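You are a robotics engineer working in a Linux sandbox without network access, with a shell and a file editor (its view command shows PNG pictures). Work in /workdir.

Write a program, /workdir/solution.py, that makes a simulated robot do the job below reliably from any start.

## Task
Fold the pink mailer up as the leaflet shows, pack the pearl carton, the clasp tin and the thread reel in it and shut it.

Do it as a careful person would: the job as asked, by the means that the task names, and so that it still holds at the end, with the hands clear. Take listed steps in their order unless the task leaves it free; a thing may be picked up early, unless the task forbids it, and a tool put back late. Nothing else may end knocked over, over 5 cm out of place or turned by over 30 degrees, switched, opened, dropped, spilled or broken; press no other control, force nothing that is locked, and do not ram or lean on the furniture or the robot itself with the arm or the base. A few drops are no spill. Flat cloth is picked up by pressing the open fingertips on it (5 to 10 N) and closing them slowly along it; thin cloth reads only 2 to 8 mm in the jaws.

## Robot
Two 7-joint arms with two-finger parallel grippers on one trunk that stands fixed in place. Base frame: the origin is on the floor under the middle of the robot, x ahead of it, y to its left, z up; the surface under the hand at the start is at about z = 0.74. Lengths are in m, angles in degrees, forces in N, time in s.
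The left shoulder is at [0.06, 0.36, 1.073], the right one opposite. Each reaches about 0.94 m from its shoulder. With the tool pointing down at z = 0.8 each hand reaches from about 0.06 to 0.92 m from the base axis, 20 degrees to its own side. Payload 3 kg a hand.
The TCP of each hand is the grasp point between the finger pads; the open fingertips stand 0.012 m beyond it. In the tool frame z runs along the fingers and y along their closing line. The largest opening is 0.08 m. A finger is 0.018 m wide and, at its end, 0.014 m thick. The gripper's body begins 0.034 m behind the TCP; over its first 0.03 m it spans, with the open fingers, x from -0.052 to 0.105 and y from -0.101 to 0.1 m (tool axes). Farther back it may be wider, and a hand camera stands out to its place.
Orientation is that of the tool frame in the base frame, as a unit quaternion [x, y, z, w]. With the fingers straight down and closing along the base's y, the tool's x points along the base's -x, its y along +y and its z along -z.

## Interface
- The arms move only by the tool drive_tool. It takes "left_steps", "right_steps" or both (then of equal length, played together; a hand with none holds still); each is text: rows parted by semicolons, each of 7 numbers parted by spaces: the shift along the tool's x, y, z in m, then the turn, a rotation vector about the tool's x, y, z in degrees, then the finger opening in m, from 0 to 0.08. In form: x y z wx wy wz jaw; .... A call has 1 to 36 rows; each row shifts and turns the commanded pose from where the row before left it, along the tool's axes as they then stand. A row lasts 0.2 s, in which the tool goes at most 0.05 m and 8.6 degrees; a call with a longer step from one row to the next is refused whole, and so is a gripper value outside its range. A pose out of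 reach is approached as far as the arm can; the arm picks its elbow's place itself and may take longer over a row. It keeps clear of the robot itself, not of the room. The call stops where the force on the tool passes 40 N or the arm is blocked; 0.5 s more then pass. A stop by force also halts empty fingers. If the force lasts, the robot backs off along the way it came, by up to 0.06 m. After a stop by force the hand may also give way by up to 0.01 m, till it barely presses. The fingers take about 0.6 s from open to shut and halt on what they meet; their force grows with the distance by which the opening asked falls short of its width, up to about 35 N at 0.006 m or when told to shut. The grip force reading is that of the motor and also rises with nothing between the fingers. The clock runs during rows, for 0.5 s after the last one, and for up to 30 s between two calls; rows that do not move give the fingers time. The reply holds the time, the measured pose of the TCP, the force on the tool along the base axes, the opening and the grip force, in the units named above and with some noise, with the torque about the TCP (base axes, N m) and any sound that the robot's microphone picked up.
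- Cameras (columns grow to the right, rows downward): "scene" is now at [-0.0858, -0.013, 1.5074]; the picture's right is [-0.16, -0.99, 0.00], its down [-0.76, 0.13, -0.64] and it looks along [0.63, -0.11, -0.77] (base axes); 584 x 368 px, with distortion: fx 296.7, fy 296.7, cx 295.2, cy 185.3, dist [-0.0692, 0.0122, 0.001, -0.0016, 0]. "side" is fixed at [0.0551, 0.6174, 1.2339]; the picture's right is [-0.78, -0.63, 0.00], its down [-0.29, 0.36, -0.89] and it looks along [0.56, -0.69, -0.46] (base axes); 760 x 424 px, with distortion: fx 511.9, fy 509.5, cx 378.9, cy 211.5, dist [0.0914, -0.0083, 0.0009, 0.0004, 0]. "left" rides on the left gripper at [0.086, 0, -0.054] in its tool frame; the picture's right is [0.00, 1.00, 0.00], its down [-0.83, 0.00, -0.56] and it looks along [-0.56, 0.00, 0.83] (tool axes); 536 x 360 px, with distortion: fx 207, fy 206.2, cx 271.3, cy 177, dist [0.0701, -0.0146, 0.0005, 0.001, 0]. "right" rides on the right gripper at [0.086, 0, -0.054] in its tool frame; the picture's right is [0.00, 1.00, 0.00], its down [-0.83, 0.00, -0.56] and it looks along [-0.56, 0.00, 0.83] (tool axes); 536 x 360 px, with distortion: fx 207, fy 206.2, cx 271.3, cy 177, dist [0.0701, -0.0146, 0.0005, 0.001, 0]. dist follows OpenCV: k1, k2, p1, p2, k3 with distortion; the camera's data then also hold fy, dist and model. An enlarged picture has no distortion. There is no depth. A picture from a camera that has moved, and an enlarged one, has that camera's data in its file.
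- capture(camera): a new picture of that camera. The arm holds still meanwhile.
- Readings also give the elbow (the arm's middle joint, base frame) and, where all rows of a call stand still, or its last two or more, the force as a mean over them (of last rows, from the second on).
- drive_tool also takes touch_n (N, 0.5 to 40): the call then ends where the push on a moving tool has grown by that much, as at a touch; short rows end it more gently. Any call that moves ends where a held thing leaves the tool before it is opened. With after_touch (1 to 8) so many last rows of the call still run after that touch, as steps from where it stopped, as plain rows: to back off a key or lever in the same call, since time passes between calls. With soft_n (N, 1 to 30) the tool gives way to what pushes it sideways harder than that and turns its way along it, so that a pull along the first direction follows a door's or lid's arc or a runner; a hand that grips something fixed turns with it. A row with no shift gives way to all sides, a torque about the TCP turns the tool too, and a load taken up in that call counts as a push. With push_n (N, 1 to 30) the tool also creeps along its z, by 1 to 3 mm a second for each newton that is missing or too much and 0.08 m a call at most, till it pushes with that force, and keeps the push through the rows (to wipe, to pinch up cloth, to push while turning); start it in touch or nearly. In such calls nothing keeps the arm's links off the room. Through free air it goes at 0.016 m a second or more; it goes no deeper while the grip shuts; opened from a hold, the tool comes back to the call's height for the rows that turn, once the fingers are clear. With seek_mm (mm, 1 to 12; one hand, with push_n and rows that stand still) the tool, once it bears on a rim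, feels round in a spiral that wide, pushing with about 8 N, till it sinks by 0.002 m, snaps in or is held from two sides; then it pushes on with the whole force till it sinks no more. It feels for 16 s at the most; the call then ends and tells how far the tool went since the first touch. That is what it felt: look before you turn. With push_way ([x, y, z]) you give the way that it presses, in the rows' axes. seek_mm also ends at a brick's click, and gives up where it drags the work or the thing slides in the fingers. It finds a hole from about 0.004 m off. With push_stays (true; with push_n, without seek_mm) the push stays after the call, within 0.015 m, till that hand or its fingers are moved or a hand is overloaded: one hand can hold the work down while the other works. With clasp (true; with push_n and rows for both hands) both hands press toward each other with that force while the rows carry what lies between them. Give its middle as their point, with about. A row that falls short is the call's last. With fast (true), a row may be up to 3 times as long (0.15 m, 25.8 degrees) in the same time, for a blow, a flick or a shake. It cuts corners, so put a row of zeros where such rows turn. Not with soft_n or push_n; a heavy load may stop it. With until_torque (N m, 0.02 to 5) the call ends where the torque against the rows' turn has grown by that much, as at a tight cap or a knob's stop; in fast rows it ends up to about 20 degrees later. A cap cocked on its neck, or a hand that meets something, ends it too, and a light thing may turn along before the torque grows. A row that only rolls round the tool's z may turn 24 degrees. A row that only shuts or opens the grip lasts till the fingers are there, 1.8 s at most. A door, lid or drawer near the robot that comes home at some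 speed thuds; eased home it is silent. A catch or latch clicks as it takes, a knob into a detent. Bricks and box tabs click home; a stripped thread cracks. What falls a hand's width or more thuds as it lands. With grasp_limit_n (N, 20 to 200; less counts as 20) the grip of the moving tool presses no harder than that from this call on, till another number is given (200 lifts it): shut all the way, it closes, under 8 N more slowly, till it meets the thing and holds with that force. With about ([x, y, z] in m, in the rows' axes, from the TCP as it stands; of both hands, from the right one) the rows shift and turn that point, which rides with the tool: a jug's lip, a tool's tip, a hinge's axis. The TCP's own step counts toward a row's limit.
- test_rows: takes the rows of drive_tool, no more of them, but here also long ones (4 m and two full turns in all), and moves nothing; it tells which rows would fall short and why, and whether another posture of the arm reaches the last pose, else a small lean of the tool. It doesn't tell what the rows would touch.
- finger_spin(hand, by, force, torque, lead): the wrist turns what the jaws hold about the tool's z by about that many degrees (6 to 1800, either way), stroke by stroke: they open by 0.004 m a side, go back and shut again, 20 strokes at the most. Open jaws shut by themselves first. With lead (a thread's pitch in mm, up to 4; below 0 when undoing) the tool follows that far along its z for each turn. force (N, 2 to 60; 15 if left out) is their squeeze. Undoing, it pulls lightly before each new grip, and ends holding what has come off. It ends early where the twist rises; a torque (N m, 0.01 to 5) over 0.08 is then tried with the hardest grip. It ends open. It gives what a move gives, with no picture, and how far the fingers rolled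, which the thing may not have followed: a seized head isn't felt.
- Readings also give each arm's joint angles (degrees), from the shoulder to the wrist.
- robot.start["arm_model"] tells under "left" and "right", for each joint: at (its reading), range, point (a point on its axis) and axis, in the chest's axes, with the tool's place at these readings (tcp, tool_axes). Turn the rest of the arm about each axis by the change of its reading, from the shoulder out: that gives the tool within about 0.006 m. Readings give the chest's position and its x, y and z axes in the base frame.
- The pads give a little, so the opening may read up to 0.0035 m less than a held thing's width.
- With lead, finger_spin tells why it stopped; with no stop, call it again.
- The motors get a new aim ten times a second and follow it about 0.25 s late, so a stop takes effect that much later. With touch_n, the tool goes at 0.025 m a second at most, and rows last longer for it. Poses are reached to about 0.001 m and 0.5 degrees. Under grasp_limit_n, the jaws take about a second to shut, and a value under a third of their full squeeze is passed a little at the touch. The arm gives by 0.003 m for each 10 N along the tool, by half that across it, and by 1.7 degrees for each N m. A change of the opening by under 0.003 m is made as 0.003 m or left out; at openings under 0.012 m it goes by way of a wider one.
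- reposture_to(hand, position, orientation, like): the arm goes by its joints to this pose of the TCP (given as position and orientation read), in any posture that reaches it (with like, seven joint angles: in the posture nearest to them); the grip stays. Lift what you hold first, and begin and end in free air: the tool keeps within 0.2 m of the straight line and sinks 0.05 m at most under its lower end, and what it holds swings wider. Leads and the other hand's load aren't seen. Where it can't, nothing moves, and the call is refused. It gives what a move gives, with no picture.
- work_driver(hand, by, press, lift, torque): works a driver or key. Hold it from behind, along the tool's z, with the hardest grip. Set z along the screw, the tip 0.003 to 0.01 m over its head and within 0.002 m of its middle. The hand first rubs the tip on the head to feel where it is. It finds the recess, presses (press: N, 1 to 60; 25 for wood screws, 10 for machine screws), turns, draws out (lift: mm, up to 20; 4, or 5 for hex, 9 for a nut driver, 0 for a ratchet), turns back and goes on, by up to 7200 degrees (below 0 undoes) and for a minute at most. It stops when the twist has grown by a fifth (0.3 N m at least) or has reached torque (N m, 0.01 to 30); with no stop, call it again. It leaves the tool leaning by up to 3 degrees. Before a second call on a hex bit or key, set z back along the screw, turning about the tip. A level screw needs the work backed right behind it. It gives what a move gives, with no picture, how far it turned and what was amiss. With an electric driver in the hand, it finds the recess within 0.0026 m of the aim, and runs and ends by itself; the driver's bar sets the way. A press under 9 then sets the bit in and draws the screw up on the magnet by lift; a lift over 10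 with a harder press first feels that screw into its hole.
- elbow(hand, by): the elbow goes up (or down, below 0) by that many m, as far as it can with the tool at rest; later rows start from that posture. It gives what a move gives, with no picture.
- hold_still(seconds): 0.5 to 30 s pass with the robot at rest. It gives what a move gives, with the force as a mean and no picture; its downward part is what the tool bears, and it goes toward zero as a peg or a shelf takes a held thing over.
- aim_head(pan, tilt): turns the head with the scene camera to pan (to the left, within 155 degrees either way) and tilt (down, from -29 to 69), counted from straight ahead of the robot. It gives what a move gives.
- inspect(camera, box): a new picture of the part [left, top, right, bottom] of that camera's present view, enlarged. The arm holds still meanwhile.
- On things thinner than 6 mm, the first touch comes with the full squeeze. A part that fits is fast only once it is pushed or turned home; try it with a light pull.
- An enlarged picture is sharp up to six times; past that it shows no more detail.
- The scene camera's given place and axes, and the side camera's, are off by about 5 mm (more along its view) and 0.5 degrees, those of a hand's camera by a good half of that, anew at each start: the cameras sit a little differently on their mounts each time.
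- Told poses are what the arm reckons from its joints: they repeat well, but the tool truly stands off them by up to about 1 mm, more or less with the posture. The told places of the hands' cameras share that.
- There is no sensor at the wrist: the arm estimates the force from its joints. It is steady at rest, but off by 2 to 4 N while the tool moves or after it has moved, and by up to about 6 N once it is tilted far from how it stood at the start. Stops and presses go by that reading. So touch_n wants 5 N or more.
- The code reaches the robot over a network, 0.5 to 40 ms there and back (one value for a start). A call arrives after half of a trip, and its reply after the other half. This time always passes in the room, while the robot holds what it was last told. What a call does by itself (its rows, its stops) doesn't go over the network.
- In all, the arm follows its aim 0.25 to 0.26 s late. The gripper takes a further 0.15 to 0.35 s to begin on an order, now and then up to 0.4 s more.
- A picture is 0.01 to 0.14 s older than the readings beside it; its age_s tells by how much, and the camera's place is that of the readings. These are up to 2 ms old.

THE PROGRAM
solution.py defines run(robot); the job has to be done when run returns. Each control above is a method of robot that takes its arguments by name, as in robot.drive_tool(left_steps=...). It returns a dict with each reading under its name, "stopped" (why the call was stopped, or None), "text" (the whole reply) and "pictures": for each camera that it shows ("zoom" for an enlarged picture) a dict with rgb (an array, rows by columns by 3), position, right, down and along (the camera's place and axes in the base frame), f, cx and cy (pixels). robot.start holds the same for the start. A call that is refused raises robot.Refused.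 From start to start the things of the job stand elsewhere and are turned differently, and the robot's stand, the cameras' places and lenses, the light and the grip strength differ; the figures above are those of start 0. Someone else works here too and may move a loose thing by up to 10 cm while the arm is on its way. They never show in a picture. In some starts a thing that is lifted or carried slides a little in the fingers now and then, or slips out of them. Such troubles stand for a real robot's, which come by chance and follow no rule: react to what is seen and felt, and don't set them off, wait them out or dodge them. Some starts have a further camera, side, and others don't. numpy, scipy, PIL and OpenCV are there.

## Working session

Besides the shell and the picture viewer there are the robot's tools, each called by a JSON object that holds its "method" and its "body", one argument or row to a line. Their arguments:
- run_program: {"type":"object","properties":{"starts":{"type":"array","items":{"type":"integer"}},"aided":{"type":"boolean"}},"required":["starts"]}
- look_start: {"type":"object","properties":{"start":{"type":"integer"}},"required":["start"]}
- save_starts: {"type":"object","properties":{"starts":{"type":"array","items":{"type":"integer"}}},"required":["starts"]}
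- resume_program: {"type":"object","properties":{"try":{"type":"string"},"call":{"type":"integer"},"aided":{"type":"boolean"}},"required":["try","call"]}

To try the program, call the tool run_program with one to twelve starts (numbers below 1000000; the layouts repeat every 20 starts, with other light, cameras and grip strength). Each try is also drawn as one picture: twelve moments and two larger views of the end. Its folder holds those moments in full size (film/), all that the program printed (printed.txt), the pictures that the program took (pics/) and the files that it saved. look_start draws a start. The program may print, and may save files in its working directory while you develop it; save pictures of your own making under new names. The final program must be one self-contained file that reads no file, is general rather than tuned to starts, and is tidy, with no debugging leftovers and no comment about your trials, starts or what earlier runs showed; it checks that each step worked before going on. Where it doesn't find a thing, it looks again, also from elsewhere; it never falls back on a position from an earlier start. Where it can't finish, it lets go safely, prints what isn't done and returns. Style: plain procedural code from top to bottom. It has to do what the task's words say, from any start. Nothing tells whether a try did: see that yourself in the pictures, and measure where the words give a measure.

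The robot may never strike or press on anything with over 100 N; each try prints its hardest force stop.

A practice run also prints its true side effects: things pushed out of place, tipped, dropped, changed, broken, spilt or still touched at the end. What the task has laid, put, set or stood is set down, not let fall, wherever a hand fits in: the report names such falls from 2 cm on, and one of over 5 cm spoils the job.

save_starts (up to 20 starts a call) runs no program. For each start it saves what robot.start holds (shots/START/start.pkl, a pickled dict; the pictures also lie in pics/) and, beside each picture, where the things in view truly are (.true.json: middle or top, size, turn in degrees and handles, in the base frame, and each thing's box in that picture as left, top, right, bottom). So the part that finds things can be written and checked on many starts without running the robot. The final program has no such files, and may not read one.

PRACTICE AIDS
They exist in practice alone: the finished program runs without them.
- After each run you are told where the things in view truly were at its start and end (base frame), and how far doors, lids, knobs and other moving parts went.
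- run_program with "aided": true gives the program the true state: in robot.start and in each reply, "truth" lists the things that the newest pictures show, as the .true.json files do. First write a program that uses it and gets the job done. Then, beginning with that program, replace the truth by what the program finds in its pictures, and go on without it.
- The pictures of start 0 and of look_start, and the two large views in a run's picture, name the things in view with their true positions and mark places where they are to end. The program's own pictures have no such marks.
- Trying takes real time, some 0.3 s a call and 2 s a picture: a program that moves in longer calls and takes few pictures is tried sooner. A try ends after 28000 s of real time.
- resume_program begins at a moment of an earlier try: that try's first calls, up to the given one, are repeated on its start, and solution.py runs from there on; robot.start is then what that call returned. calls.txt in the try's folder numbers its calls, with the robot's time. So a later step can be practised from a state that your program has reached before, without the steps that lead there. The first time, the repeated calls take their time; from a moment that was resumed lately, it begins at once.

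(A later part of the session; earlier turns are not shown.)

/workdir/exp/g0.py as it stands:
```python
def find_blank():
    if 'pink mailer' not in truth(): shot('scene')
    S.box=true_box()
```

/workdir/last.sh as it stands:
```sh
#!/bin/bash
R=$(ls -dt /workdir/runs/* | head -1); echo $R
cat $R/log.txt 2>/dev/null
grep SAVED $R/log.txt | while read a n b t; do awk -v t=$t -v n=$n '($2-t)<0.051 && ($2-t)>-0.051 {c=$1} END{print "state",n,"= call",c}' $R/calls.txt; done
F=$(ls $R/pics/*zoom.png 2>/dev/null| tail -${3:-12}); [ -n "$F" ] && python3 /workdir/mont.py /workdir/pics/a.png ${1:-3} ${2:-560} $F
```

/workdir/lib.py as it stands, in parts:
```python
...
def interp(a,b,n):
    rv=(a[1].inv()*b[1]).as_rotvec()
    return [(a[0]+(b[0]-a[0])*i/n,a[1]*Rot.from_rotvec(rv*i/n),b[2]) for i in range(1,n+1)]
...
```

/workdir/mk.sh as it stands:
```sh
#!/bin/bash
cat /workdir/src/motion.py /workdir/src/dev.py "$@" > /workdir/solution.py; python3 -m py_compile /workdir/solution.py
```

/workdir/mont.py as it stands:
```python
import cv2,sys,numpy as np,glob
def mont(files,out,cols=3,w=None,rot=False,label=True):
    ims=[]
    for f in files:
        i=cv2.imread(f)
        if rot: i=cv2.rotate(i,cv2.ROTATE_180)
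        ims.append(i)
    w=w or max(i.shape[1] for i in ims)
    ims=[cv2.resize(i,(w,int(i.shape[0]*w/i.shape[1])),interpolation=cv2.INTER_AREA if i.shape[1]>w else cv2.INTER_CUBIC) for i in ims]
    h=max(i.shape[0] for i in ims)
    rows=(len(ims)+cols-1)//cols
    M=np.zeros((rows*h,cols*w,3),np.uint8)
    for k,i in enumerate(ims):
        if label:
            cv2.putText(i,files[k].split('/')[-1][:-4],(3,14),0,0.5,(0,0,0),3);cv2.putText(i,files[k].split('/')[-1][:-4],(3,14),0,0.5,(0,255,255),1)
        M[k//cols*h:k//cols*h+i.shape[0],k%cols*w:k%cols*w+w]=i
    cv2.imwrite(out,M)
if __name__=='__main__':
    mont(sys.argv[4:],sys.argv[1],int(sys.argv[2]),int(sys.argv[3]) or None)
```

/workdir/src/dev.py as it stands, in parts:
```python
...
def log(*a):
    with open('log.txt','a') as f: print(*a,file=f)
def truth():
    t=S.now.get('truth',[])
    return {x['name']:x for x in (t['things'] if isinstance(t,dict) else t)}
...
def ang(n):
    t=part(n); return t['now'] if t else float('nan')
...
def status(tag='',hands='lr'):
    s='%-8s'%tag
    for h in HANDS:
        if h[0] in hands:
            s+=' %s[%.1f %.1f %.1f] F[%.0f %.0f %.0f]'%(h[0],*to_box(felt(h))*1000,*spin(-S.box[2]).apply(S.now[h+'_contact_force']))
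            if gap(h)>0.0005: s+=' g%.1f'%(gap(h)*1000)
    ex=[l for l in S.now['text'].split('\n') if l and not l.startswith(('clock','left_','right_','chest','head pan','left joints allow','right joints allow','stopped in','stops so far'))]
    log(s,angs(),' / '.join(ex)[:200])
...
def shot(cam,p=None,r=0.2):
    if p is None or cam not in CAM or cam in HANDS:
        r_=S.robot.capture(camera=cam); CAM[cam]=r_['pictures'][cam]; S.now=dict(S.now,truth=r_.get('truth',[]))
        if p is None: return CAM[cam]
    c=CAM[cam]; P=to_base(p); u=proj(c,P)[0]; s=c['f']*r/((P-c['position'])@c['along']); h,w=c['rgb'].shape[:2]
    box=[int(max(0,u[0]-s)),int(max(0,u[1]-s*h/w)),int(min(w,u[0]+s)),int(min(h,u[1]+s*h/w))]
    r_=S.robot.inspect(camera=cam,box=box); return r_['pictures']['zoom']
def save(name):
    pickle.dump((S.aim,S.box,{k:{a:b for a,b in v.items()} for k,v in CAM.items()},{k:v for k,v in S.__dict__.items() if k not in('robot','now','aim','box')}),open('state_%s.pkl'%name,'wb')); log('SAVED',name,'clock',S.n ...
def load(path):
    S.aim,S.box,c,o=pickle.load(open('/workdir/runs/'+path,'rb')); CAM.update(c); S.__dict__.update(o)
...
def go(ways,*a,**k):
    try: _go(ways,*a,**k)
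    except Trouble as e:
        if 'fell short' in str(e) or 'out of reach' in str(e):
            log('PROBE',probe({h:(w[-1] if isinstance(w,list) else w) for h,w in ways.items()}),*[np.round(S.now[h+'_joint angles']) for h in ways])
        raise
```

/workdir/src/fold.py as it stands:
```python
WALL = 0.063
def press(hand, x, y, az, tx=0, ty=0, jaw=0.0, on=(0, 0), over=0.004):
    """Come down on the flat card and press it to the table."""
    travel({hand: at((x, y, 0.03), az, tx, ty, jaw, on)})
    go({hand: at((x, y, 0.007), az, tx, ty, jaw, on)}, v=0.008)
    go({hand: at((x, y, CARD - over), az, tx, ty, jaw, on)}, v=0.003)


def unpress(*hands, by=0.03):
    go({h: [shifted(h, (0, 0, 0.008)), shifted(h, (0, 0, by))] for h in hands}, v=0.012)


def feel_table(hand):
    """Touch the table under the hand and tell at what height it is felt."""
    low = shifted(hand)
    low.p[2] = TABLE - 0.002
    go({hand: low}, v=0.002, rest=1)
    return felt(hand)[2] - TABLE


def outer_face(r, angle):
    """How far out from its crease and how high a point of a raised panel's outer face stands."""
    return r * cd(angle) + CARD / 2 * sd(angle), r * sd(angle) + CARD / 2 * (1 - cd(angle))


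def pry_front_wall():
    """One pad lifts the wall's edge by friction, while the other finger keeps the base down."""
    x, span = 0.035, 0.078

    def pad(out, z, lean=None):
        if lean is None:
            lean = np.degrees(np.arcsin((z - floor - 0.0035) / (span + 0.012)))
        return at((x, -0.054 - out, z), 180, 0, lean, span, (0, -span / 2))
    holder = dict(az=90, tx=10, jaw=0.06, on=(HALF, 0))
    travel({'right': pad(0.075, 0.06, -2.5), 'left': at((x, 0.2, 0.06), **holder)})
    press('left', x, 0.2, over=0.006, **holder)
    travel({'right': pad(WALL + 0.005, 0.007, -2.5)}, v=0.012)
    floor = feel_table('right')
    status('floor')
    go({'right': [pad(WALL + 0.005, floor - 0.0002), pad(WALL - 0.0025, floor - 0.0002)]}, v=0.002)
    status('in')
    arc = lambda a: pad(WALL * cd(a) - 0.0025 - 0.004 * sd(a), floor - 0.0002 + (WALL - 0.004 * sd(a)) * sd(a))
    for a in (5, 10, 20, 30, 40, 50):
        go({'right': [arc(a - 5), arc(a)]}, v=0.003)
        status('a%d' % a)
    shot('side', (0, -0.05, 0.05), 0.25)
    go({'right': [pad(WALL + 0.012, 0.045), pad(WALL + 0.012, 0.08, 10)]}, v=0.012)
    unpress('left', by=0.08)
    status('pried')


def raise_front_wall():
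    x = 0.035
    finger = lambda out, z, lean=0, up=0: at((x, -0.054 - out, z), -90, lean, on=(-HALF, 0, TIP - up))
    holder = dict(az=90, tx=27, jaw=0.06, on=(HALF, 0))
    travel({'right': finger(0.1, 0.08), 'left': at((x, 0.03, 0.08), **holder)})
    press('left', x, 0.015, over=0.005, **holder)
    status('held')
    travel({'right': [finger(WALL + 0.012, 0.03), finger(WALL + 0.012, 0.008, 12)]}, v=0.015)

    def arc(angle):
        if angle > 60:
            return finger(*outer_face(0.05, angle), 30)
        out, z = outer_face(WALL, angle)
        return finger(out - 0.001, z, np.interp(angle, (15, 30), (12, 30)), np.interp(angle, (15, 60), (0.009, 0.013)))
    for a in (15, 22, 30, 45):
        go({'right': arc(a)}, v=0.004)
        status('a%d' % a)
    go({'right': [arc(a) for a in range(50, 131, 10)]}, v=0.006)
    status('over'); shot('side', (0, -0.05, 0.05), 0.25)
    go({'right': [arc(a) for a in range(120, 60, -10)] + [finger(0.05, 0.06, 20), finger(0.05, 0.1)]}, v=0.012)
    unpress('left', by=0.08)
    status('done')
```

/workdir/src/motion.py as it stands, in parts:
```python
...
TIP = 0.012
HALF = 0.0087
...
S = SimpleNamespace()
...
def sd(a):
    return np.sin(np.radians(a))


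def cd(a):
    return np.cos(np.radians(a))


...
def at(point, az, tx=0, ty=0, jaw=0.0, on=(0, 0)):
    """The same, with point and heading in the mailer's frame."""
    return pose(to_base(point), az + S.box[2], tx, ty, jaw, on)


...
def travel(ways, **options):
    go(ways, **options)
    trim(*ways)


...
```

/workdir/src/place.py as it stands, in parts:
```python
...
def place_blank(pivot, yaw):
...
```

{"method": "resume_program", "body": {
  "try": "030_start0",
  "call": 20,
  "aided": true
}}

```text
start 0: the program ran to its end; ended at 65 s after 25 calls; force stops 0; side effects: mailer is still touched; picture: runs/037_start0/film.png
truly, at the start (base frame, m): pink mailer middle [0.509, 0.07, 0.741], turned -86.0 degrees; pearl carton middle [0.628, -0.228, 0.759], turned -80.0 degrees; pink mailer inside top [0.513, 0.07, 0.743], turned -86.0 degrees; clasp tin middle [0.549, -0.242, 0.758], turned -84.0 degrees; thread reel middle [0.469, -0.242, 0.758], turned -84.0 degrees; beige project board middle [0.549, -0.237, 0.745], turned -84.0 degrees; pink mailer right inner wall middle [0.522, -0.119, 0.741], turned to 0.0 degrees (shut 90.0, open 0.0); pink mailer back wall middle [0.595, 0.075, 0.741], turned to -0.0 degrees (shut 90.0, open 0.0); pink mailer left back ear middle [0.586, 0.184, 0.741], turned to 0.0 degrees (shut 90.0, open 0.0); pink mailer right wall top middle [0.52, -0.085, 0.741], turned to 0.0 degrees (shut 90.0, open 0.0); pink mailer left lid wing middle [0.672, 0.181, 0.741], turned to 0.0 degrees (shut 90.0, open 0.0); pink mailer left outer wall middle [0.501, 0.189, 0.741], turned to -0.0 degrees (shut 90.0, open 0.0); pink mailer lid middle [0.678, 0.081, 0.741], turned to -0.0 degrees (shut 90.0, open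 0.0); teal t-shirt middle [0.706, -0.462, 0.776], its own corners (two of the hem, then the upper outer ends) [[0.71, -0.541, 0.745], [0.702, -0.469, 0.745], [0.804, -0.412, 0.745], [0.629, -0.516, 0.745]], the middle of its top edge [0.729, -0.378, 0.749], 20% lying open; pink mailer left wall top middle [0.499, 0.224, 0.741], turned to 0.0 degrees (shut 90.0, open 0.0); pink mailer right front ear middle [0.433, -0.045, 0.741], turned to -0.0 degrees (shut 90.0, open 0.0)
truly, at the end (base frame, m): pink mailer middle [0.5, 0.197, 0.741], turned -1.0 degrees; pearl carton middle [0.628, -0.228, 0.759], turned -80.0 degrees; pink mailer inside top [0.5, 0.201, 0.743], turned -1.0 degrees; clasp tin middle [0.549, -0.242, 0.758], turned -84.0 degrees; thread reel middle [0.469, -0.242, 0.758], turned -84.0 degrees; pink mailer front wall middle [0.499, 0.112, 0.742], turned to 0.9 degrees (shut 90.0, open 0.0); pink mailer back wall middle [0.501, 0.283, 0.742], turned to 0.0 degrees (shut 90.0, open 0.0); pink mailer right outer wall middle [0.62, 0.196, 0.742], turned to 0.0 degrees (shut 90.0, open 0.0); pink mailer right front ear middle [0.607, 0.112, 0.742], turned to 0.0 degrees (shut 90.0, open 0.0); pink mailer right back ear middle [0.609, 0.28, 0.742], turned to 0.1 degrees (shut 90.0, open 0.0); pink mailer right wall top middle [0.655, 0.195, 0.742], turned to -0.0 degrees (shut 90.0, open 0.0); pink mailer left front ear middle [0.39, 0.114, 0.742], turned to 0.1 degrees (shut 90.0, open 0.0); pink mailer right inner wall middle [0.689, 0.195, 0.742], turned to 0.0 degrees (shut 90.0, open 0.0); pink mailer left outer wall middle [0.38, 0.199, 0.742], turned to 0.0 degrees (shut 90.0, open 0.0); pink mailer lid middle [0.502, 0.367, 0.742], turned to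 -0.0 degrees (shut 90.0, open 0.0); pink mailer left back ear middle [0.392, 0.283, 0.742], turned to 0.1 degrees (shut 90.0, open 0.0)
truly, parts that move: pink mailer right inner wall turns from 90 (shut) to 0 (open) degrees: 0 at the start, 0 to 0 on the way, 0 at the end; pink mailer back wall turns from 90 (shut) to 0 (open) degrees: -0 at the start, -0 to -0 on the way, 0 at the end; pink mailer left back ear turns from 90 (shut) to 0 (open) degrees: 0 at the start, 0 to 0.1 on the way, 0.1 at the end; pink mailer right wall top turns from 90 (shut) to 0 (open) degrees: 0 at the start, 0 to 0 on the way, -0 at the end; pink mailer left lid wing turns from 90 (shut) to 0 (open) degrees: 0 at the start, 0 to 0.1 on the way, 0.1 at the end; pink mailer left outer wall turns from 90 (shut) to 0 (open) degrees: -0 at the start, -0 to -0 on the way, 0 at the end; pink mailer lid turns from 90 (shut) to 0 (open) degrees: -0 at the start, -0 to -0 on the way, -0 at the end; pink mailer left wall top turns from 90 (shut) to 0 (open) degrees: 0 at the start, 0 to 0 on the way, 0 at the end
```

```bash
cd /workdir && ./last.sh 2 700 | cut -c1-300
```

```text
/workdir/runs/037_start0
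up       l[35.9 16.2 3.0] F[-6 4 14] g59.7 r[35.7 -116.1 1.4] F[0 -4 -1] M(-0 1 1 y0 t0) 
0.002 -0.0 1.1 1.1 1.1
up       l[35.9 16.2 2.9] F[-4 4 14] g59.7 r[35.6 -115.9 2.3] F[1 -3 -2] FW=2 M(-0 1 1 y0 t0) 
0.003 1.0 1.7 1.3 1.3
up       l[35.9 16.2 2.9] F[-4 4 14] g59.7 r[35.9 -115.9 3.9] F[0 -4 0] FW=2 M(-0 1 1 y0 t0) 
0.005 1.1 2.2 1.3 1.3
in       l[35.9 16.2 2.9] F[-4 4 14] g59.7 r[35.2 -115.9 -0.2] F[-2 -5 2] M(-0 1 1 y0 t0) 
z3       r[35.4 -114.7 3.1] F[-1 -5 1] M(1 2 1 y0 t0) 
z6       r[35.2 -112.9 6.2] F[-2 0 1] M(1 2 1 y0 t0) 
z9       r[34.9 -112.1 8.7] F[-1 0 -0] M(1 2 1 y0 t0) 
z15      r[35.2 -110.2 14.6] F[-1 -0 0] M(1 2 1 y0 t0) 
z25      r[35.2 -105.5 25.3] F[-1 -0 0] M(1 2 1 y0 t0) 
z35      r[35.1 -98.3 34.4] F[-1 0 0] M(1 2 1 y0 t0) 
```

```bash
cd /workdir && cat > exp/g2.py <<'E'
def job():
    load('030_start0/state_placed.pkl')
    x, span = 0.035, 0.078
    def pad(out, z, lean=-2.5):
        return at((x, -0.054 - out, z), 180, 0, lean, span, (0, -span / 2))
    holder = dict(az=90, tx=25, jaw=0.04, on=(HALF, 0))
    travel({'right': pad(0.075, 0.06), 'left': at((x, 0.2, 0.06), **holder)})
    press('left', x, 0.2, over=0.007, **holder)
    travel({'right': pad(WALL + 0.005, 0.007)}, v=0.012)
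    floor = feel_table('right')-0.0003
    go({'right': [pad(WALL + 0.004, floor), pad(WALL - 0.0025, floor),pad(WALL - 0.0025, floor+0.003)]}, v=0.003); status('pre'); log(ang('front wall'))
    go({'right': [pad(WALL + 0.004, floor+0.003), pad(WALL + 0.004, floor), pad(WALL - 0.003, floor)]}, v=0.003); status('in'); log(ang('front wall'))
    for a in (3,6,9,12,15,20,25,30,40,50,60):
        z=WALL*sd(a)
        lean=np.interp(a,(0,5,25,35,60),(-2.5,-2.5,11,11,0))
        go({'right':pad(WALL*cd(a)-0.003-0.005*sd(a),floor+z,lean)},v=0.003,w=4)
        m=truth()['pink mailer']
        status('a%d %.1f %.1f'%(a,ang('front wall'),ang('back wall')))
E
./mk.sh src/place.py src/fold.py exp/g0.py exp/g2.py
```

```text
(no output)
```

{"method": "resume_program", "body": {
  "try": "030_start0",
  "call": 20,
  "aided": true
}}

```text
start 0: the program ran to its end; ended at 60 s after 19 calls; force stops 0; side effects: mailer lid is still touched; picture: runs/038_start0/film.png
truly, at the start (base frame, m): pink mailer middle [0.509, 0.07, 0.741], turned -86.0 degrees; pearl carton middle [0.628, -0.228, 0.759], turned -80.0 degrees; pink mailer inside top [0.513, 0.07, 0.743], turned -86.0 degrees; clasp tin middle [0.549, -0.242, 0.758], turned -84.0 degrees; thread reel middle [0.469, -0.242, 0.758], turned -84.0 degrees; beige project board middle [0.549, -0.237, 0.745], turned -84.0 degrees; pink mailer right inner wall middle [0.522, -0.119, 0.741], turned to 0.0 degrees (shut 90.0, open 0.0); pink mailer back wall middle [0.595, 0.075, 0.741], turned to -0.0 degrees (shut 90.0, open 0.0); pink mailer left back ear middle [0.586, 0.184, 0.741], turned to 0.0 degrees (shut 90.0, open 0.0); pink mailer right wall top middle [0.52, -0.085, 0.741], turned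 to 0.0 degrees (shut 90.0, open 0.0); pink mailer left lid wing middle [0.672, 0.181, 0.741], turned to 0.0 degrees (shut 90.0, open 0.0); pink mailer left outer wall middle [0.501, 0.189, 0.741], turned to -0.0 degrees (shut 90.0, open 0.0); pink mailer lid middle [0.678, 0.081, 0.741], turned to -0.0 degrees (shut 90.0, open 0.0); teal t-shirt middle [0.706, -0.462, 0.776], its own corners (two of the hem, then the upper outer ends) [[0.71, -0.541, 0.745], [0.702, -0.469, 0.745], [0.804, -0.412, 0.745], [0.629, -0.516, 0.745]], the middle of its top edge [0.729, -0.378, 0.749], 20% lying open; pink mailer left wall top middle [0.499, 0.224, 0.741], turned to 0.0 degrees (shut 90.0, open 0.0); pink mailer right front ear middle [0.433, -0.045, 0.741], turned to -0.0 degrees (shut 90.0, open 0.0)
truly, at the end (base frame, m): pink mailer middle [0.501, 0.199, 0.742], turned -1.0 degrees; pearl carton middle [0.628, -0.228, 0.759], turned -80.0 degrees; pink mailer inside top [0.501, 0.203, 0.743], turned -1.0 degrees; clasp tin middle [0.549, -0.242, 0.758], turned -84.0 degrees; thread reel middle [0.469, -0.242, 0.758], turned -84.0 degrees; pink mailer lid middle [0.503, 0.368, 0.741], turned to 0.1 degrees (shut 90.0, open 0.0); pink mailer tuck flap middle [0.503, 0.449, 0.742], turned to 0.1 degrees (shut 90.0, open 0.0); pink mailer right lid wing middle [0.603, 0.368, 0.742], turned to 0.1 degrees (shut 90.0, open 0.0); pink mailer front wall middle [0.5, 0.114, 0.746], turned to 8.4 degrees (shut 90.0, open 0.0); pink mailer right front ear middle [0.609, 0.114, 0.746], turned to 0.0 degrees (shut 90.0, open 0.0); pink mailer right outer wall middle [0.621, 0.198, 0.742], turned to 0.0 degrees (shut 90.0, open 0.0); pink mailer back wall middle [0.502, 0.285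, 0.742], turned to -0.2 degrees (shut 90.0, open 0.0); pink mailer right back ear middle [0.61, 0.282, 0.742], turned to 0.1 degrees (shut 90.0, open 0.0); pink mailer left lid wing middle [0.402, 0.37, 0.742], turned to 0.1 degrees (shut 90.0, open 0.0); pink mailer right wall top middle [0.656, 0.197, 0.742], turned to -0.0 degrees (shut 90.0, open 0.0); pink mailer left front ear middle [0.391, 0.116, 0.746], turned to 0.1 degrees (shut 90.0, open 0.0)
truly, parts that move: pink mailer right inner wall turns from 90 (shut) to 0 (open) degrees: 0 at the start, 0 to 0 on the way, 0 at the end; pink mailer back wall turns from 90 (shut) to 0 (open) degrees: -0 at the start, -0.2 to 8.4 on the way, -0.2 at the end; pink mailer left back ear turns from 90 (shut) to 0 (open) degrees: 0 at the start, 0 to 0.1 on the way, 0.1 at the end; pink mailer right wall top turns from 90 (shut) to 0 (open) degrees: 0 at the start, 0 to 0 on the way, -0 at the end; pink mailer left lid wing turns from 90 (shut) to 0 (open) degrees: 0 at the start, 0 to 0.1 on the way, 0.1 at the end; pink mailer left outer wall turns from 90 (shut) to 0 (open) degrees: -0 at the start, -0 to -0 on the way, 0 at the end; pink mailer lid turns from 90 (shut) to 0 (open) degrees: -0 at the start, -0 to 1.4 on the way, 0.1 at the end; pink mailer left wall top turns from 90 (shut) to 0 (open) degrees: 0 at the start, 0 to 0 on the way, 0 at the end
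```

```bash
cd /workdir && ./last.sh 2 700 | cut -c1-300
```

```text
/workdir/runs/038_start0
pre      l[35.7 201.1 2.8] F[-7 0 17] g40.9 r[35.5 -115.8 2.1] F[-1 -3 0] g78.8 M(0 0 2 y0 t0) 
-0.0
in       l[35.7 201.1 2.8] F[-7 0 17] g40.9 r[35.7 -115.8 0.7] F[0 -5 2] g79.0 M(0 0 2 y0 t0) 
-0.0
a3 -0.0 0.3 l[35.9 201.3 2.8] F[-6 1 17] g40.9 r[35.5 -115.3 2.7] F[1 -3 0] g79.0 M(-0 1 2 y0 t1) 
a6 -0.0 0.8 l[35.9 201.5 2.7] F[-6 2 17] g40.9 r[36.2 -115.2 6.2] F[-0 -3 1] g79.0 M(-0 1 4 y0 t2) 
a9 -0.0 1.2 l[36.0 201.7 2.7] F[-6 2 17] g40.9 r[35.5 -115.0 9.4] F[1 -4 1] g79.0 M(-0 1 5 y0 t2) 
a12 1.4 1.6 l[36.1 201.9 2.7] F[-6 3 17] g40.9 r[35.9 -114.7 12.8] F[0 -4 1] g79.0 BW=2 M(-0 1 6 y0 t3) 
a15 3.6 2.1 l[36.1 202.0 2.7] F[-5 3 16] g40.9 r[36.1 -114.2 15.1] F[-1 -6 2] g79.2 BW=2 FW=4 M(-0 1 6 y0 t3) 
a20 7.0 3.8 l[36.3 202.2 2.7] F[-4 2 19] g40.9 r[36.5 -112.9 20.9] F[-0 -7 2] g79.4 BW=4 FW=7 M(1 2 6 y0 t4) 
a25 11.9 4.1 l[36.3 202.5 2.7] F[-4 4 18] g40.9 r[36.5 -111.6 26.1] F[0 -11 2] g79.2 BW=4 FW=12 M(1 2 5 y0 t4) 
a30 10.7 5.8 l[36.4 203.3 2.8] F[-3 6 17] g40.9 r[36.8 -109.5 29.8] F[0 -13 2] g80.0 BW=6 FW=11 M(1 3 7 y0 t6) 
a40 13.3 8.4 l[36.7 205.6 2.9] F[-1 11 16] g40.9 r[38.0 -104.6 40.4] F[0 -18 3] g80.0 BW=8 FW=13 M(2 5 10 y1 t9) 
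a50 8.4 -0.2 l[36.8 204.8 2.7] F[-1 10 16] g40.9 r[35.0 -88.3 47.7] F[-1 -1 1] g78.5 FW=8 M(2 4 2 y0 t0) 
a60 8.4 -0.2 l[36.8 204.8 2.7] F[-1 10 16] g40.9 r[35.8 -78.5 54.4] F[-2 -0 1] g78.5 FW=8 M(2 4 2 y0 t0) 
```

```bash
cd /workdir && cat > exp/g2.py <<'E'
def job():
    load('030_start0/state_placed.pkl')
    x, span = 0.035, 0.078
    def pad(out, z, lean=-2.5):
        return at((x, -0.054 - out, z), 180, 0, lean, span, (0, -span / 2))
    holder = dict(az=90, tx=25, jaw=0.04, on=(HALF, 0))
    travel({'right': pad(0.075, 0.06), 'left': at((x, 0.2, 0.06), **holder)})
    press('left', x, 0.2, over=0.007, **holder)
    travel({'right': pad(WALL + 0.005, 0.007)}, v=0.012)
    floor = feel_table('right')-0.0005
    go({'right': [pad(WALL + 0.004, floor), pad(WALL - 0.0035, floor)]}, v=0.003); status('in')
    def arc(a):
        z=WALL*sd(a); r=WALL-0.0035-0.003*sd(a)
        return pad(r*cd(a),floor+r*sd(a),min(18,np.degrees(np.arcsin((z-0.005)/0.09))))
    go({'right':[arc(a) for a in (4,10,18,26,34,42,50)]},v=0.012,w=8); status('a50')
    go({'right':[arc(a) for a in (60,70)]},v=0.012,w=8); status('a70')
    go({'right':pad(0.06,0.05,10)},v=0.01); status('off')
E
./mk.sh src/place.py src/fold.py exp/g0.py exp/g2.py
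```

```text
(no output)
```

{"method": "resume_program", "body": {
  "try": "030_start0",
  "call": 20,
  "aided": true
}}

```text
start 0: the program ran to its end; ended at 51 s after 10 calls; force stops 0; side effects: mailer lid is still touched; picture: runs/039_start0/film.png
truly, at the start (base frame, m): pink mailer middle [0.509, 0.07, 0.741], turned -86.0 degrees; pearl carton middle [0.628, -0.228, 0.759], turned -80.0 degrees; pink mailer inside top [0.513, 0.07, 0.743], turned -86.0 degrees; clasp tin middle [0.549, -0.242, 0.758], turned -84.0 degrees; thread reel middle [0.469, -0.242, 0.758], turned -84.0 degrees; beige project board middle [0.549, -0.237, 0.745], turned -84.0 degrees; pink mailer right inner wall middle [0.522, -0.119, 0.741], turned to 0.0 degrees (shut 90.0, open 0.0); pink mailer back wall middle [0.595, 0.075, 0.741], turned to -0.0 degrees (shut 90.0, open 0.0); pink mailer left back ear middle [0.586, 0.184, 0.741], turned to 0.0 degrees (shut 90.0, open 0.0); pink mailer right wall top middle [0.52, -0.085, 0.741], turned to 0.0 degrees (shut 90.0, open 0.0); pink mailer left lid wing middle [0.672, 0.181, 0.741], turned to 0.0 degrees (shut 90.0, open 0.0); pink mailer left outer wall middle [0.501, 0.189, 0.741], turned to -0.0 degrees (shut 90.0, open 0.0); pink mailer lid middle [0.678, 0.081, 0.741], turned to -0.0 degrees (shut 90.0, open 0.0); teal t-shirt middle [0.706, -0.462, 0.776], its own corners (two of the hem, then the upper outer ends) [[0.71, -0.541, 0.745], [0.702, -0.469, 0.745], [0.804, -0.412, 0.745], [0.629, -0.516, 0.745]], the middle of its top edge [0.729, -0.378, 0.749], 20% lying open; pink mailer left wall top middle [0.499, 0.224, 0.741], turned to 0.0 degrees (shut 90.0, open 0.0); pink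 mailer right front ear middle [0.433, -0.045, 0.741], turned to -0.0 degrees (shut 90.0, open 0.0)
truly, at the end (base frame, m): pink mailer middle [0.5, 0.196, 0.742], turned -1.0 degrees; pearl carton middle [0.628, -0.228, 0.759], turned -80.0 degrees; pink mailer inside top [0.5, 0.2, 0.743], turned -1.0 degrees; clasp tin middle [0.549, -0.242, 0.758], turned -84.0 degrees; thread reel middle [0.469, -0.242, 0.758], turned -84.0 degrees; pink mailer lid middle [0.502, 0.366, 0.741], turned to -0.0 degrees (shut 90.0, open 0.0); pink mailer front wall middle [0.499, 0.111, 0.742], turned to 0.2 degrees (shut 90.0, open 0.0); pink mailer tuck flap middle [0.503, 0.446, 0.741], turned to 0.1 degrees (shut 90.0, open 0.0); pink mailer right lid wing middle [0.602, 0.364, 0.742], turned to 0.1 degrees (shut 90.0, open 0.0); pink mailer right front ear middle [0.607, 0.111, 0.742], turned to 0.0 degrees (shut 90.0, open 0.0); pink mailer back wall middle [0.501, 0.282, 0.742], turned to -0.0 degrees (shut 90.0, open 0.0); pink mailer right outer wall middle [0.62, 0.195, 0.742], turned to 0.0 degrees (shut 90.0, open 0.0); pink mailer right back ear middle [0.609, 0.279, 0.742], turned to 0.1 degrees (shut 90.0, open 0.0); pink mailer left lid wing middle [0.402, 0.367, 0.742], turned to 0.1 degrees (shut 90.0, open 0.0); pink mailer right wall top middle [0.655, 0.194, 0.742], turned to -0.0 degrees (shut 90.0, open 0.0); pink mailer left front ear middle [0.39, 0.113, 0.742], turned to 0.1 degrees (shut 90.0, open 0.0)
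truly, parts that move: pink mailer right inner wall turns from 90 (shut) to 0 (open) degrees: 0 at the start, 0 to 0 on the way, 0 at the end; pink mailer back wall turns from 90 (shut) to 0 (open) degrees: -0 at the start, -0 to -0 on the way, -0 at the end; pink mailer left back ear turns from 90 (shut) to 0 (open) degrees: 0 at the start, 0 to 0.1 on the way, 0.1 at the end; pink mailer right wall top turns from 90 (shut) to 0 (open) degrees: 0 at the start, 0 to 0 on the way, -0 at the end; pink mailer left lid wing turns from 90 (shut) to 0 (open) degrees: 0 at the start, 0 to 0.1 on the way, 0.1 at the end; pink mailer left outer wall turns from 90 (shut) to 0 (open) degrees: -0 at the start, -0 to -0 on the way, 0 at the end; pink mailer lid turns from 90 (shut) to 0 (open) degrees: -0 at the start, -0 to -0 on the way, -0 at the end; pink mailer left wall top turns from 90 (shut) to 0 (open) degrees: 0 at the start, 0 to 0 on the way, 0 at the end
```

```bash
cd /workdir && ./last.sh 2 700 | cut -c1-300
```

```text
/workdir/runs/039_start0
in       l[35.4 200.8 2.8] F[-5 0 20] g41.0 r[35.0 -115.8 0.6] F[-1 -5 3] g79.2 M(0 0 2 y0 t0) 
a50      l[35.9 201.6 3.0] F[-6 1 19] g41.0 r[34.1 -91.0 43.0] F[-0 -0 0] g78.5 M(1 1 2 y0 t0) 
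a70      l[35.9 201.6 3.0] F[-6 1 19] g41.0 r[34.5 -73.9 51.8] F[0 1 0] g78.5 M(1 1 2 y0 t0) 
off      l[35.9 201.6 3.0] F[-6 1 19] g41.0 r[34.7 -114.4 49.6] F[-1 -0 1] g78.5 M(1 1 2 y0 t0) 
```

```bash
cd /workdir && python3 - <<'E'
s=open('exp/g2.py').read()
s=s[:s.index("    def arc(a):")]+'''    def arc(a):
        z=WALL*sd(a); r=WALL-np.interp(a,(0,10,30,50),(0.0035,0.007,0.008,0.006))
        return pad(r*cd(a),floor+r*sd(a),min(18,np.degrees(np.arcsin((z-0.006)/0.09))))
    for A in ((3,6,9),(13,17),(22,27),(33,40),(50,)):
        go({'right':[arc(a) for a in A]},v=0.006,w=8); status('a%d %.1f'%(A[-1],ang('front wall')))
    go({'right':pad(0.07,0.05,10)},v=0.01); status('off')
'''
open('exp/g2.py','w').write(s)
E
./mk.sh src/place.py src/fold.py exp/g0.py exp/g2.py
```

```text
(no output)
```

{"method": "resume_program", "body": {
  "try": "030_start0",
  "call": 20,
  "aided": true
}}

```text
start 0: the program ran to its end; ended at 53 s after 13 calls; force stops 0; side effects: mailer lid is still touched; picture: runs/040_start0/film.png
truly, at the start (base frame, m): pink mailer middle [0.509, 0.07, 0.741], turned -86.0 degrees; pearl carton middle [0.628, -0.228, 0.759], turned -80.0 degrees; pink mailer inside top [0.513, 0.07, 0.743], turned -86.0 degrees; clasp tin middle [0.549, -0.242, 0.758], turned -84.0 degrees; thread reel middle [0.469, -0.242, 0.758], turned -84.0 degrees; beige project board middle [0.549, -0.237, 0.745], turned -84.0 degrees; pink mailer right inner wall middle [0.522, -0.119, 0.741], turned to 0.0 degrees (shut 90.0, open 0.0); pink mailer back wall middle [0.595, 0.075, 0.741], turned to -0.0 degrees (shut 90.0, open 0.0); pink mailer left back ear middle [0.586, 0.184, 0.741], turned to 0.0 degrees (shut 90.0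, open 0.0); pink mailer right wall top middle [0.52, -0.085, 0.741], turned to 0.0 degrees (shut 90.0, open 0.0); pink mailer left lid wing middle [0.672, 0.181, 0.741], turned to 0.0 degrees (shut 90.0, open 0.0); pink mailer left outer wall middle [0.501, 0.189, 0.741], turned to -0.0 degrees (shut 90.0, open 0.0); pink mailer lid middle [0.678, 0.081, 0.741], turned to -0.0 degrees (shut 90.0, open 0.0); teal t-shirt middle [0.706, -0.462, 0.776], its own corners (two of the hem, then the upper outer ends) [[0.71, -0.541, 0.745], [0.702, -0.469, 0.745], [0.804, -0.412, 0.745], [0.629, -0.516, 0.745]], the middle of its top edge [0.729, -0.378, 0.749], 20% lying open; pink mailer left wall top middle [0.499, 0.224, 0.741], turned to 0.0 degrees (shut 90.0, open 0.0); pink mailer right front ear middle [0.433, -0.045, 0.741], turned to -0.0 degrees (shut 90.0, open 0.0)
truly, at the end (base frame, m): pink mailer middle [0.5, 0.198, 0.742], turned -1.0 degrees; pearl carton middle [0.628, -0.228, 0.759], turned -80.0 degrees; pink mailer inside top [0.5, 0.202, 0.743], turned -1.0 degrees; clasp tin middle [0.549, -0.242, 0.758], turned -84.0 degrees; thread reel middle [0.469, -0.242, 0.758], turned -84.0 degrees; pink mailer lid middle [0.502, 0.367, 0.741], turned to -0.0 degrees (shut 90.0, open 0.0); pink mailer front wall middle [0.499, 0.113, 0.742], turned to 0.0 degrees (shut 90.0, open 0.0); pink mailer tuck flap middle [0.503, 0.447, 0.741], turned to 0.1 degrees (shut 90.0, open 0.0); pink mailer right lid wing middle [0.602, 0.366, 0.742], turned to 0.1 degrees (shut 90.0, open 0.0); pink mailer right front ear middle [0.608, 0.112, 0.742], turned to 0.0 degrees (shut 90.0, open 0.0); pink mailer back wall middle [0.501, 0.284, 0.742], turned to -0.0 degrees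 (shut 90.0, open 0.0); pink mailer right outer wall middle [0.62, 0.196, 0.742], turned to 0.0 degrees (shut 90.0, open 0.0); pink mailer right back ear middle [0.61, 0.281, 0.742], turned to 0.1 degrees (shut 90.0, open 0.0); pink mailer left lid wing middle [0.402, 0.369, 0.742], turned to 0.1 degrees (shut 90.0, open 0.0); pink mailer left front ear middle [0.39, 0.115, 0.742], turned to 0.1 degrees (shut 90.0, open 0.0); pink mailer right wall top middle [0.655, 0.196, 0.742], turned to -0.0 degrees (shut 90.0, open 0.0)
truly, parts that move: pink mailer right inner wall turns from 90 (shut) to 0 (open) degrees: 0 at the start, 0 to 0 on the way, 0 at the end; pink mailer back wall turns from 90 (shut) to 0 (open) degrees: -0 at the start, -0 to 1 on the way, -0 at the end; pink mailer left back ear turns from 90 (shut) to 0 (open) degrees: 0 at the start, 0 to 0.1 on the way, 0.1 at the end; pink mailer right wall top turns from 90 (shut) to 0 (open) degrees: 0 at the start, 0 to 0 on the way, -0 at the end; pink mailer left lid wing turns from 90 (shut) to 0 (open) degrees: 0 at the start, 0 to 0.1 on the way, 0.1 at the end; pink mailer left outer wall turns from 90 (shut) to 0 (open) degrees: -0 at the start, -0 to -0 on the way, 0 at the end; pink mailer lid turns from 90 (shut) to 0 (open) degrees: -0 at the start, -0 to -0 on the way, -0 at the end; pink mailer left wall top turns from 90 (shut) to 0 (open) degrees: 0 at the start, 0 to 0 on the way, 0 at the end
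```

```bash
cd /workdir && ./last.sh 2 700 | cut -c1-300
```

```text
/workdir/runs/040_start0
in       l[35.6 200.9 2.8] F[-7 -1 18] g40.9 r[35.4 -115.9 0.5] F[-1 -4 4] g79.0 M(0 0 2 y0 t0) 
a9 4.4   l[36.3 202.6 2.8] F[-2 4 16] g40.9 r[36.2 -113.7 7.6] F[1 -8 1] g79.2 FW=4 M(1 2 2 y0 t1) 
a17 11.7 l[36.3 203.1 3.1] F[-2 5 16] g40.9 r[36.8 -111.9 16.4] F[0 -11 2] g79.0 FW=12 M(1 3 2 y0 t1) 
a27 0.0  l[36.4 203.4 3.1] F[-2 4 16] g40.9 r[34.7 -102.6 26.3] F[-1 1 2] g78.5 M(1 3 2 y0 t0) 
a40 0.0  l[36.4 203.4 3.1] F[-2 5 16] g40.9 r[35.9 -97.6 36.3] F[-1 0 1] g78.5 M(1 3 2 y0 t0) 
a50 0.0  l[36.4 203.4 3.1] F[-2 5 16] g40.9 r[35.3 -91.1 43.2] F[-1 -1 1] g78.5 M(1 3 2 y0 t0) 
off      l[36.4 203.4 3.1] F[-3 5 16] g40.9 r[35.4 -124.5 49.8] F[-0 -0 2] g78.5 M(1 3 2 y0 t0) 
```

```bash
cd /workdir && cat > tv.py <<'E'
import numpy as np,cv2,pickle
def proj(cam,P):
    d=np.asarray(P)-cam['position']; z=d@cam['along']; x=d@cam['right']/z; y=d@cam['down']/z
    if 'dist' in cam:
        k1,k2,p1,p2,k3=cam['dist']; r2=x*x+y*y; f=1+r2*(k1+r2*(k2+r2*k3))
        x,y=x*f+2*p1*x*y+p2*(r2+2*x*x),y*f+p1*(r2+2*y*y)+2*p2*x*y
    return np.stack([cam['f']*x+cam['cx'],cam.get('fy',cam['f'])*y+cam['cy']],-1)
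def top(cam,x0=0.1,x1=0.95,y0=-0.5,y1=0.7,r=0.003,z=0.74):
    X,Y=np.meshgrid(np.arange(x1,x0,-r),np.arange(y1,y0,-r),indexing='ij')
    u=proj(cam,np.stack([X,Y,0*X+z],-1)).astype('f4')
    return cv2.remap(cam['rgb'],u[...,0],u[...,1],cv2.INTER_LINEAR)
if __name__=='__main__':
    ims=[]
    for k in range(20):
        c=pickle.load(open(f'shots/{k}/start.pkl','rb'))['pictures']['scene']
        im=top(c)[...,::-1].copy()
        for X in (0.2,0.3,0.4,0.5,0.6,0.7,0.8): cv2.line(im,(0,int((0.95-X)/0.003)),(12,int((0.95-X)/0.003)),(0,0,255),1)
        cv2.line(im,(0,int(0.65/0.003)),(400,int(0.65/0.003)),(0,0,255),1)
        cv2.line(im,(int(0.7/0.003),0),(int(0.7/0.003),300),(255,0,0),1)
        cv2.putText(im,str(k),(20,20),0,0.7,(0,0,255),2); ims.append(im)
    cv2.imwrite('pics/a.png',np.vstack([np.hstack(ims[i:i+5]) for i in range(0,20,5)]))
E
python3 tv.py
```

```text
(no output)
```

View /workdir/pics/a.png

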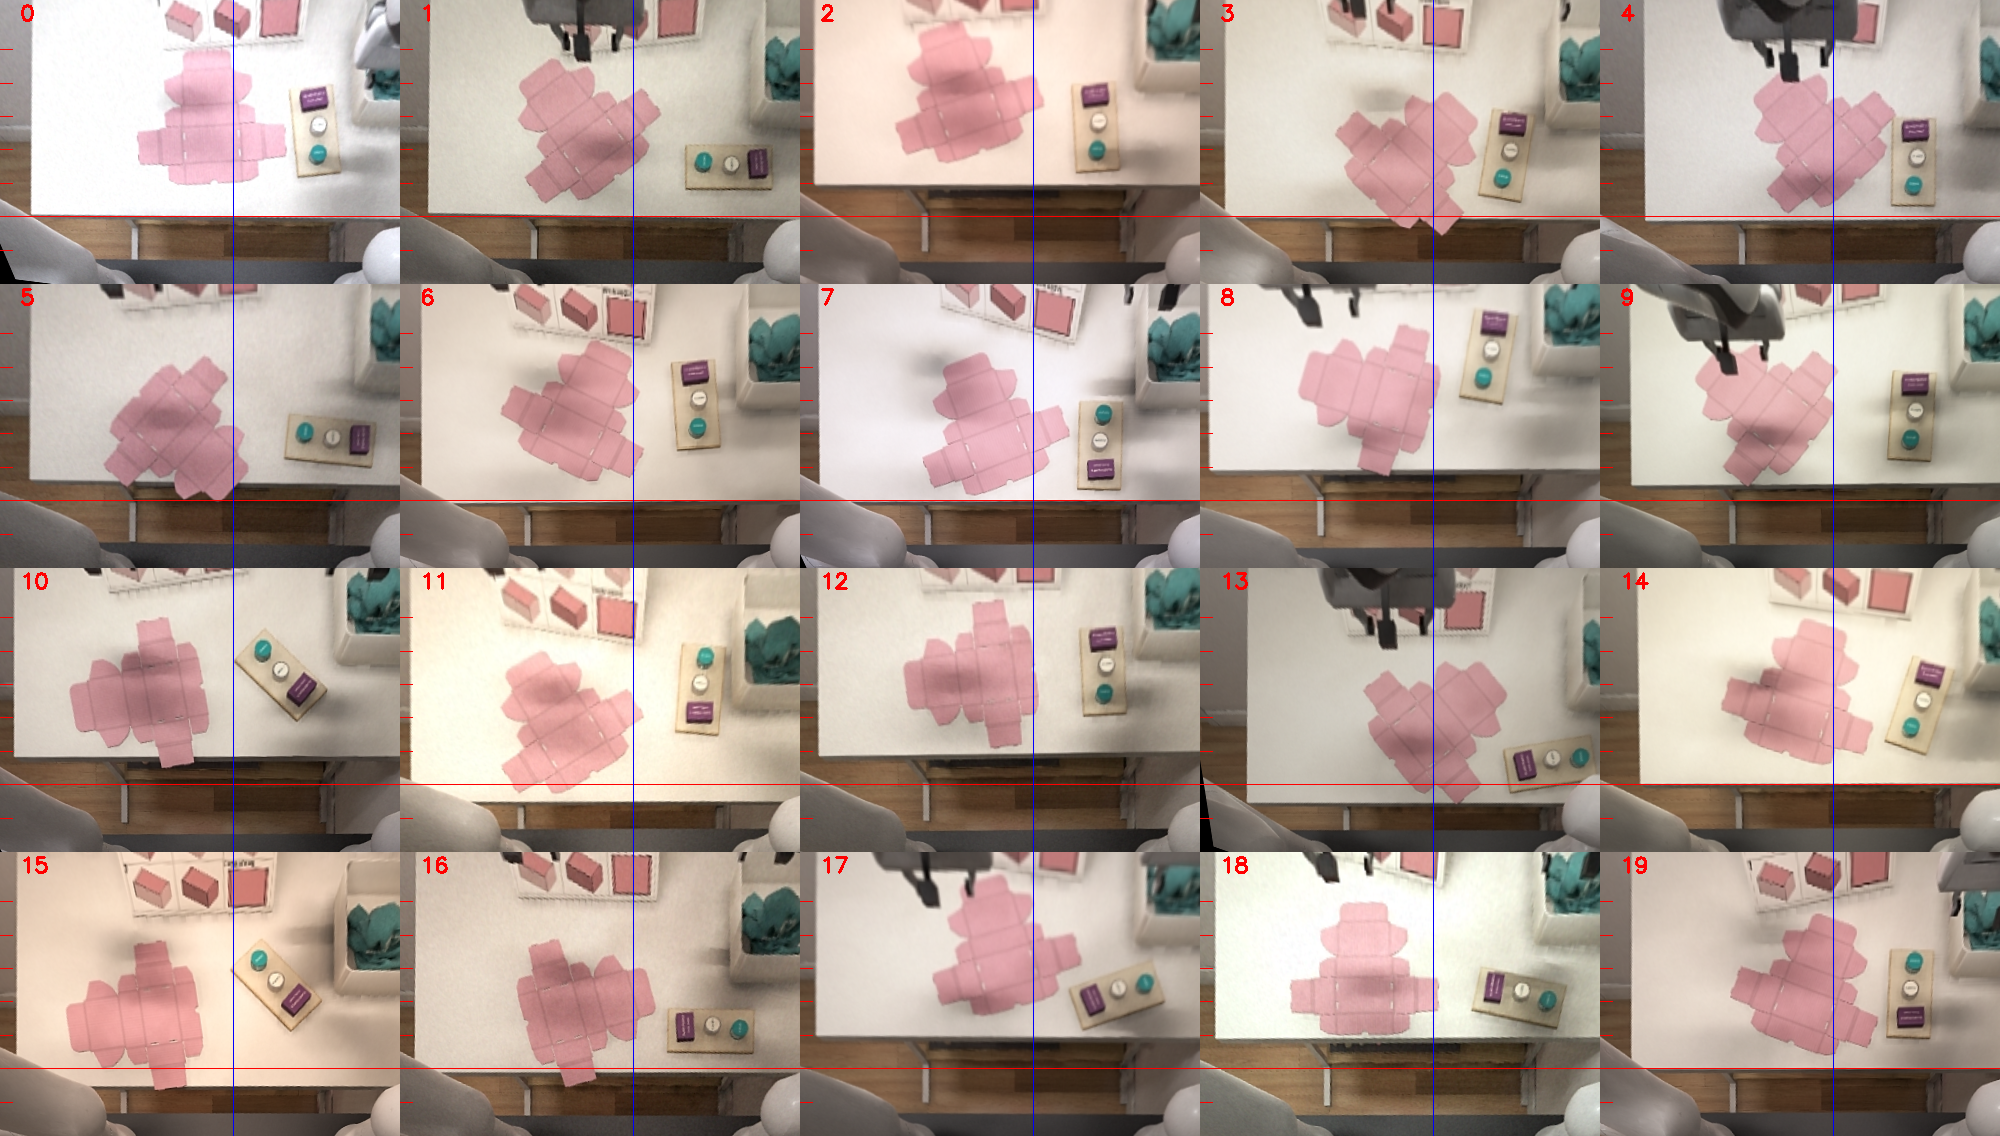

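```bash
cd /workdir && python3 - <<'E'
s=open('src/fold.py').read()
s=s[:s.index('def pry_front_wall')]+'''def raise_front_wall():
    """The wall hangs over the table's edge: a slanted finger takes it from below and bends it well past upright."""
    x = 0.05
    finger = lambda out, z, up=0: at((x, -0.054 - out, z), -90, 28, on=(-HALF, 0, TIP - up))
    arc = lambda a: finger(*outer_face(0.05, a)) if a > 62 else finger(*outer_face(WALL - 0.002, a), 0.013)
    holder = dict(az=90, tx=25, jaw=0.04, on=(HALF, 0))
    travel({'right': finger(WALL + 0.02, 0.06), 'left': at((x - 0.01, 0.02, 0.06), **holder)})
    press('left', x - 0.01, 0.02, over=0.006, **holder)
    go({'right': [finger(WALL + 0.02, 0, 0.013), finger(WALL + 0.004, 0, 0.013)]}, v=0.015)
    status('in')
    for A in ((0, 10, 20), (30, 40, 50, 60), range(70, 131, 10)):
        go({'right': [arc(a) for a in A]}, v=0.006)
        status('a%d' % A[-1])
    shot('side', (0, -0.05, 0.05), 0.25)
    go({'right': [arc(a) for a in range(120, 69, -10)] + [finger(0.04, 0.05), finger(0.05, 0.1)]}, v=0.012)
    unpress('left', by=0.08)
    status('done')
'''
open('src/fold.py','w').write(s)
E
cat > exp/g1.py <<'E'
def job():
    S.edge=0.295
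    place_blank(np.array([S.edge+0.085+0.045,0.16]),-90); log(S.box); save('placed')
    raise_front_wall(); save('front')
E
./mk.sh src/place.py src/fold.py exp/g0.py exp/g1.py
```

```text
(no output)
```

{"method": "run_program", "body": {
  "starts": [0],
  "aided": true
}}

```text
start 0: the program ran to its end; ended at 26 s after 18 calls; force stops 0; side effects: mailer is still touched; picture: runs/041_start0/film.png
truly, at the start (base frame, m): pink mailer middle [0.509, 0.07, 0.741], turned -86.0 degrees; pearl carton middle [0.628, -0.228, 0.759], turned -80.0 degrees; pink mailer inside top [0.513, 0.07, 0.743], turned -86.0 degrees; clasp tin middle [0.549, -0.242, 0.758], turned -84.0 degrees; thread reel middle [0.469, -0.242, 0.758], turned -84.0 degrees; beige project board middle [0.549, -0.237, 0.745], turned -84.0 degrees; pink mailer right inner wall middle [0.522, -0.119, 0.741], turned to 0.0 degrees (shut 90.0, open 0.0); pink mailer back wall middle [0.595, 0.075, 0.741], turned to -0.0 degrees (shut 90.0, open 0.0); pink mailer left back ear middle [0.586, 0.184, 0.741], turned to 0.0 degrees (shut 90.0, open 0.0); pink mailer right wall top middle [0.52, -0.085, 0.741], turned to 0.0 degrees (shut 90.0, open 0.0); pink mailer left lid wing middle [0.672, 0.181, 0.741], turned to 0.0 degrees (shut 90.0, open 0.0); pink mailer left outer wall middle [0.501, 0.189, 0.741], turned to -0.0 degrees (shut 90.0, open 0.0); pink mailer lid middle [0.678, 0.081, 0.741], turned to -0.0 degrees (shut 90.0, open 0.0); teal t-shirt middle [0.706, -0.462, 0.776], its own corners (two of the hem, then the upper outer ends) [[0.71, -0.541, 0.745], [0.702, -0.469, 0.745], [0.804, -0.412, 0.745], [0.629, -0.516, 0.745]], the middle of its top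 edge [0.729, -0.378, 0.749], 20% lying open; pink mailer left wall top middle [0.499, 0.224, 0.741], turned to 0.0 degrees (shut 90.0, open 0.0); pink mailer right front ear middle [0.433, -0.045, 0.741], turned to -0.0 degrees (shut 90.0, open 0.0)
truly, at the end (base frame, m): pink mailer middle [0.382, 0.16, 0.741], turned -89.0 degrees; pearl carton middle [0.628, -0.228, 0.759], turned -80.0 degrees; pink mailer inside top [0.386, 0.16, 0.743], turned -89.0 degrees; clasp tin middle [0.549, -0.242, 0.758], turned -84.0 degrees; thread reel middle [0.469, -0.242, 0.758], turned -84.0 degrees; pink mailer front wall middle [0.296, 0.159, 0.742], turned to 0.0 degrees (shut 90.0, open 0.0); pink mailer back wall middle [0.467, 0.161, 0.741], turned to -0.0 degrees (shut 90.0, open 0.0); pink mailer right front ear middle [0.298, 0.05, 0.742], turned to 0.0 degrees (shut 90.0, open 0.0); pink mailer right outer wall middle [0.383, 0.04, 0.742], turned to 0.0 degrees (shut 90.0, open 0.0); pink mailer right back ear middle [0.467, 0.052, 0.742], turned to 0.0 degrees (shut 90.0, open 0.0); pink mailer right wall top middle [0.383, 0.005, 0.742], turned to -0.0 degrees (shut 90.0, open 0.0); pink mailer right inner wall middle [0.383, -0.029, 0.742], turned to 0.0 degrees (shut 90.0, open 0.0); pink mailer lid middle [0.551, 0.161, 0.742], turned to 0.0 degrees (shut 90.0, open 0.0); pink mailer left outer wall middle [0.381, 0.28, 0.742], turned to 0.0 degrees (shut 90.0, open 0.0); pink mailer left back ear middle [0.465, 0.269, 0.742], turned to 0.0 degrees (shut 90.0, open 0.0); pink mailer right lid wing middle [0.552, 0.061, 0.742], turned to 0.0 degrees (shut 90.0, open 0.0)
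truly, parts that move: pink mailer right inner wall turns from 90 (shut) to 0 (open) degrees: 0 at the start, 0 to 0 on the way, 0 at the end; pink mailer back wall turns from 90 (shut) to 0 (open) degrees: -0 at the start, -0 to -0 on the way, -0 at the end; pink mailer left back ear turns from 90 (shut) to 0 (open) degrees: 0 at the start, 0 to 0 on the way, 0 at the end; pink mailer right wall top turns from 90 (shut) to 0 (open) degrees: 0 at the start, 0 to 0 on the way, -0 at the end; pink mailer left lid wing turns from 90 (shut) to 0 (open) degrees: 0 at the start, 0 to 0 on the way, 0 at the end; pink mailer left outer wall turns from 90 (shut) to 0 (open) degrees: -0 at the start, -0 to -0 on the way, 0 at the end; pink mailer lid turns from 90 (shut) to 0 (open) degrees: -0 at the start, -0 to -0 on the way, 0 at the end; pink mailer left wall top turns from 90 (shut) to 0 (open) degrees: 0 at the start, 0 to 0 on the way, -0 at the end
```

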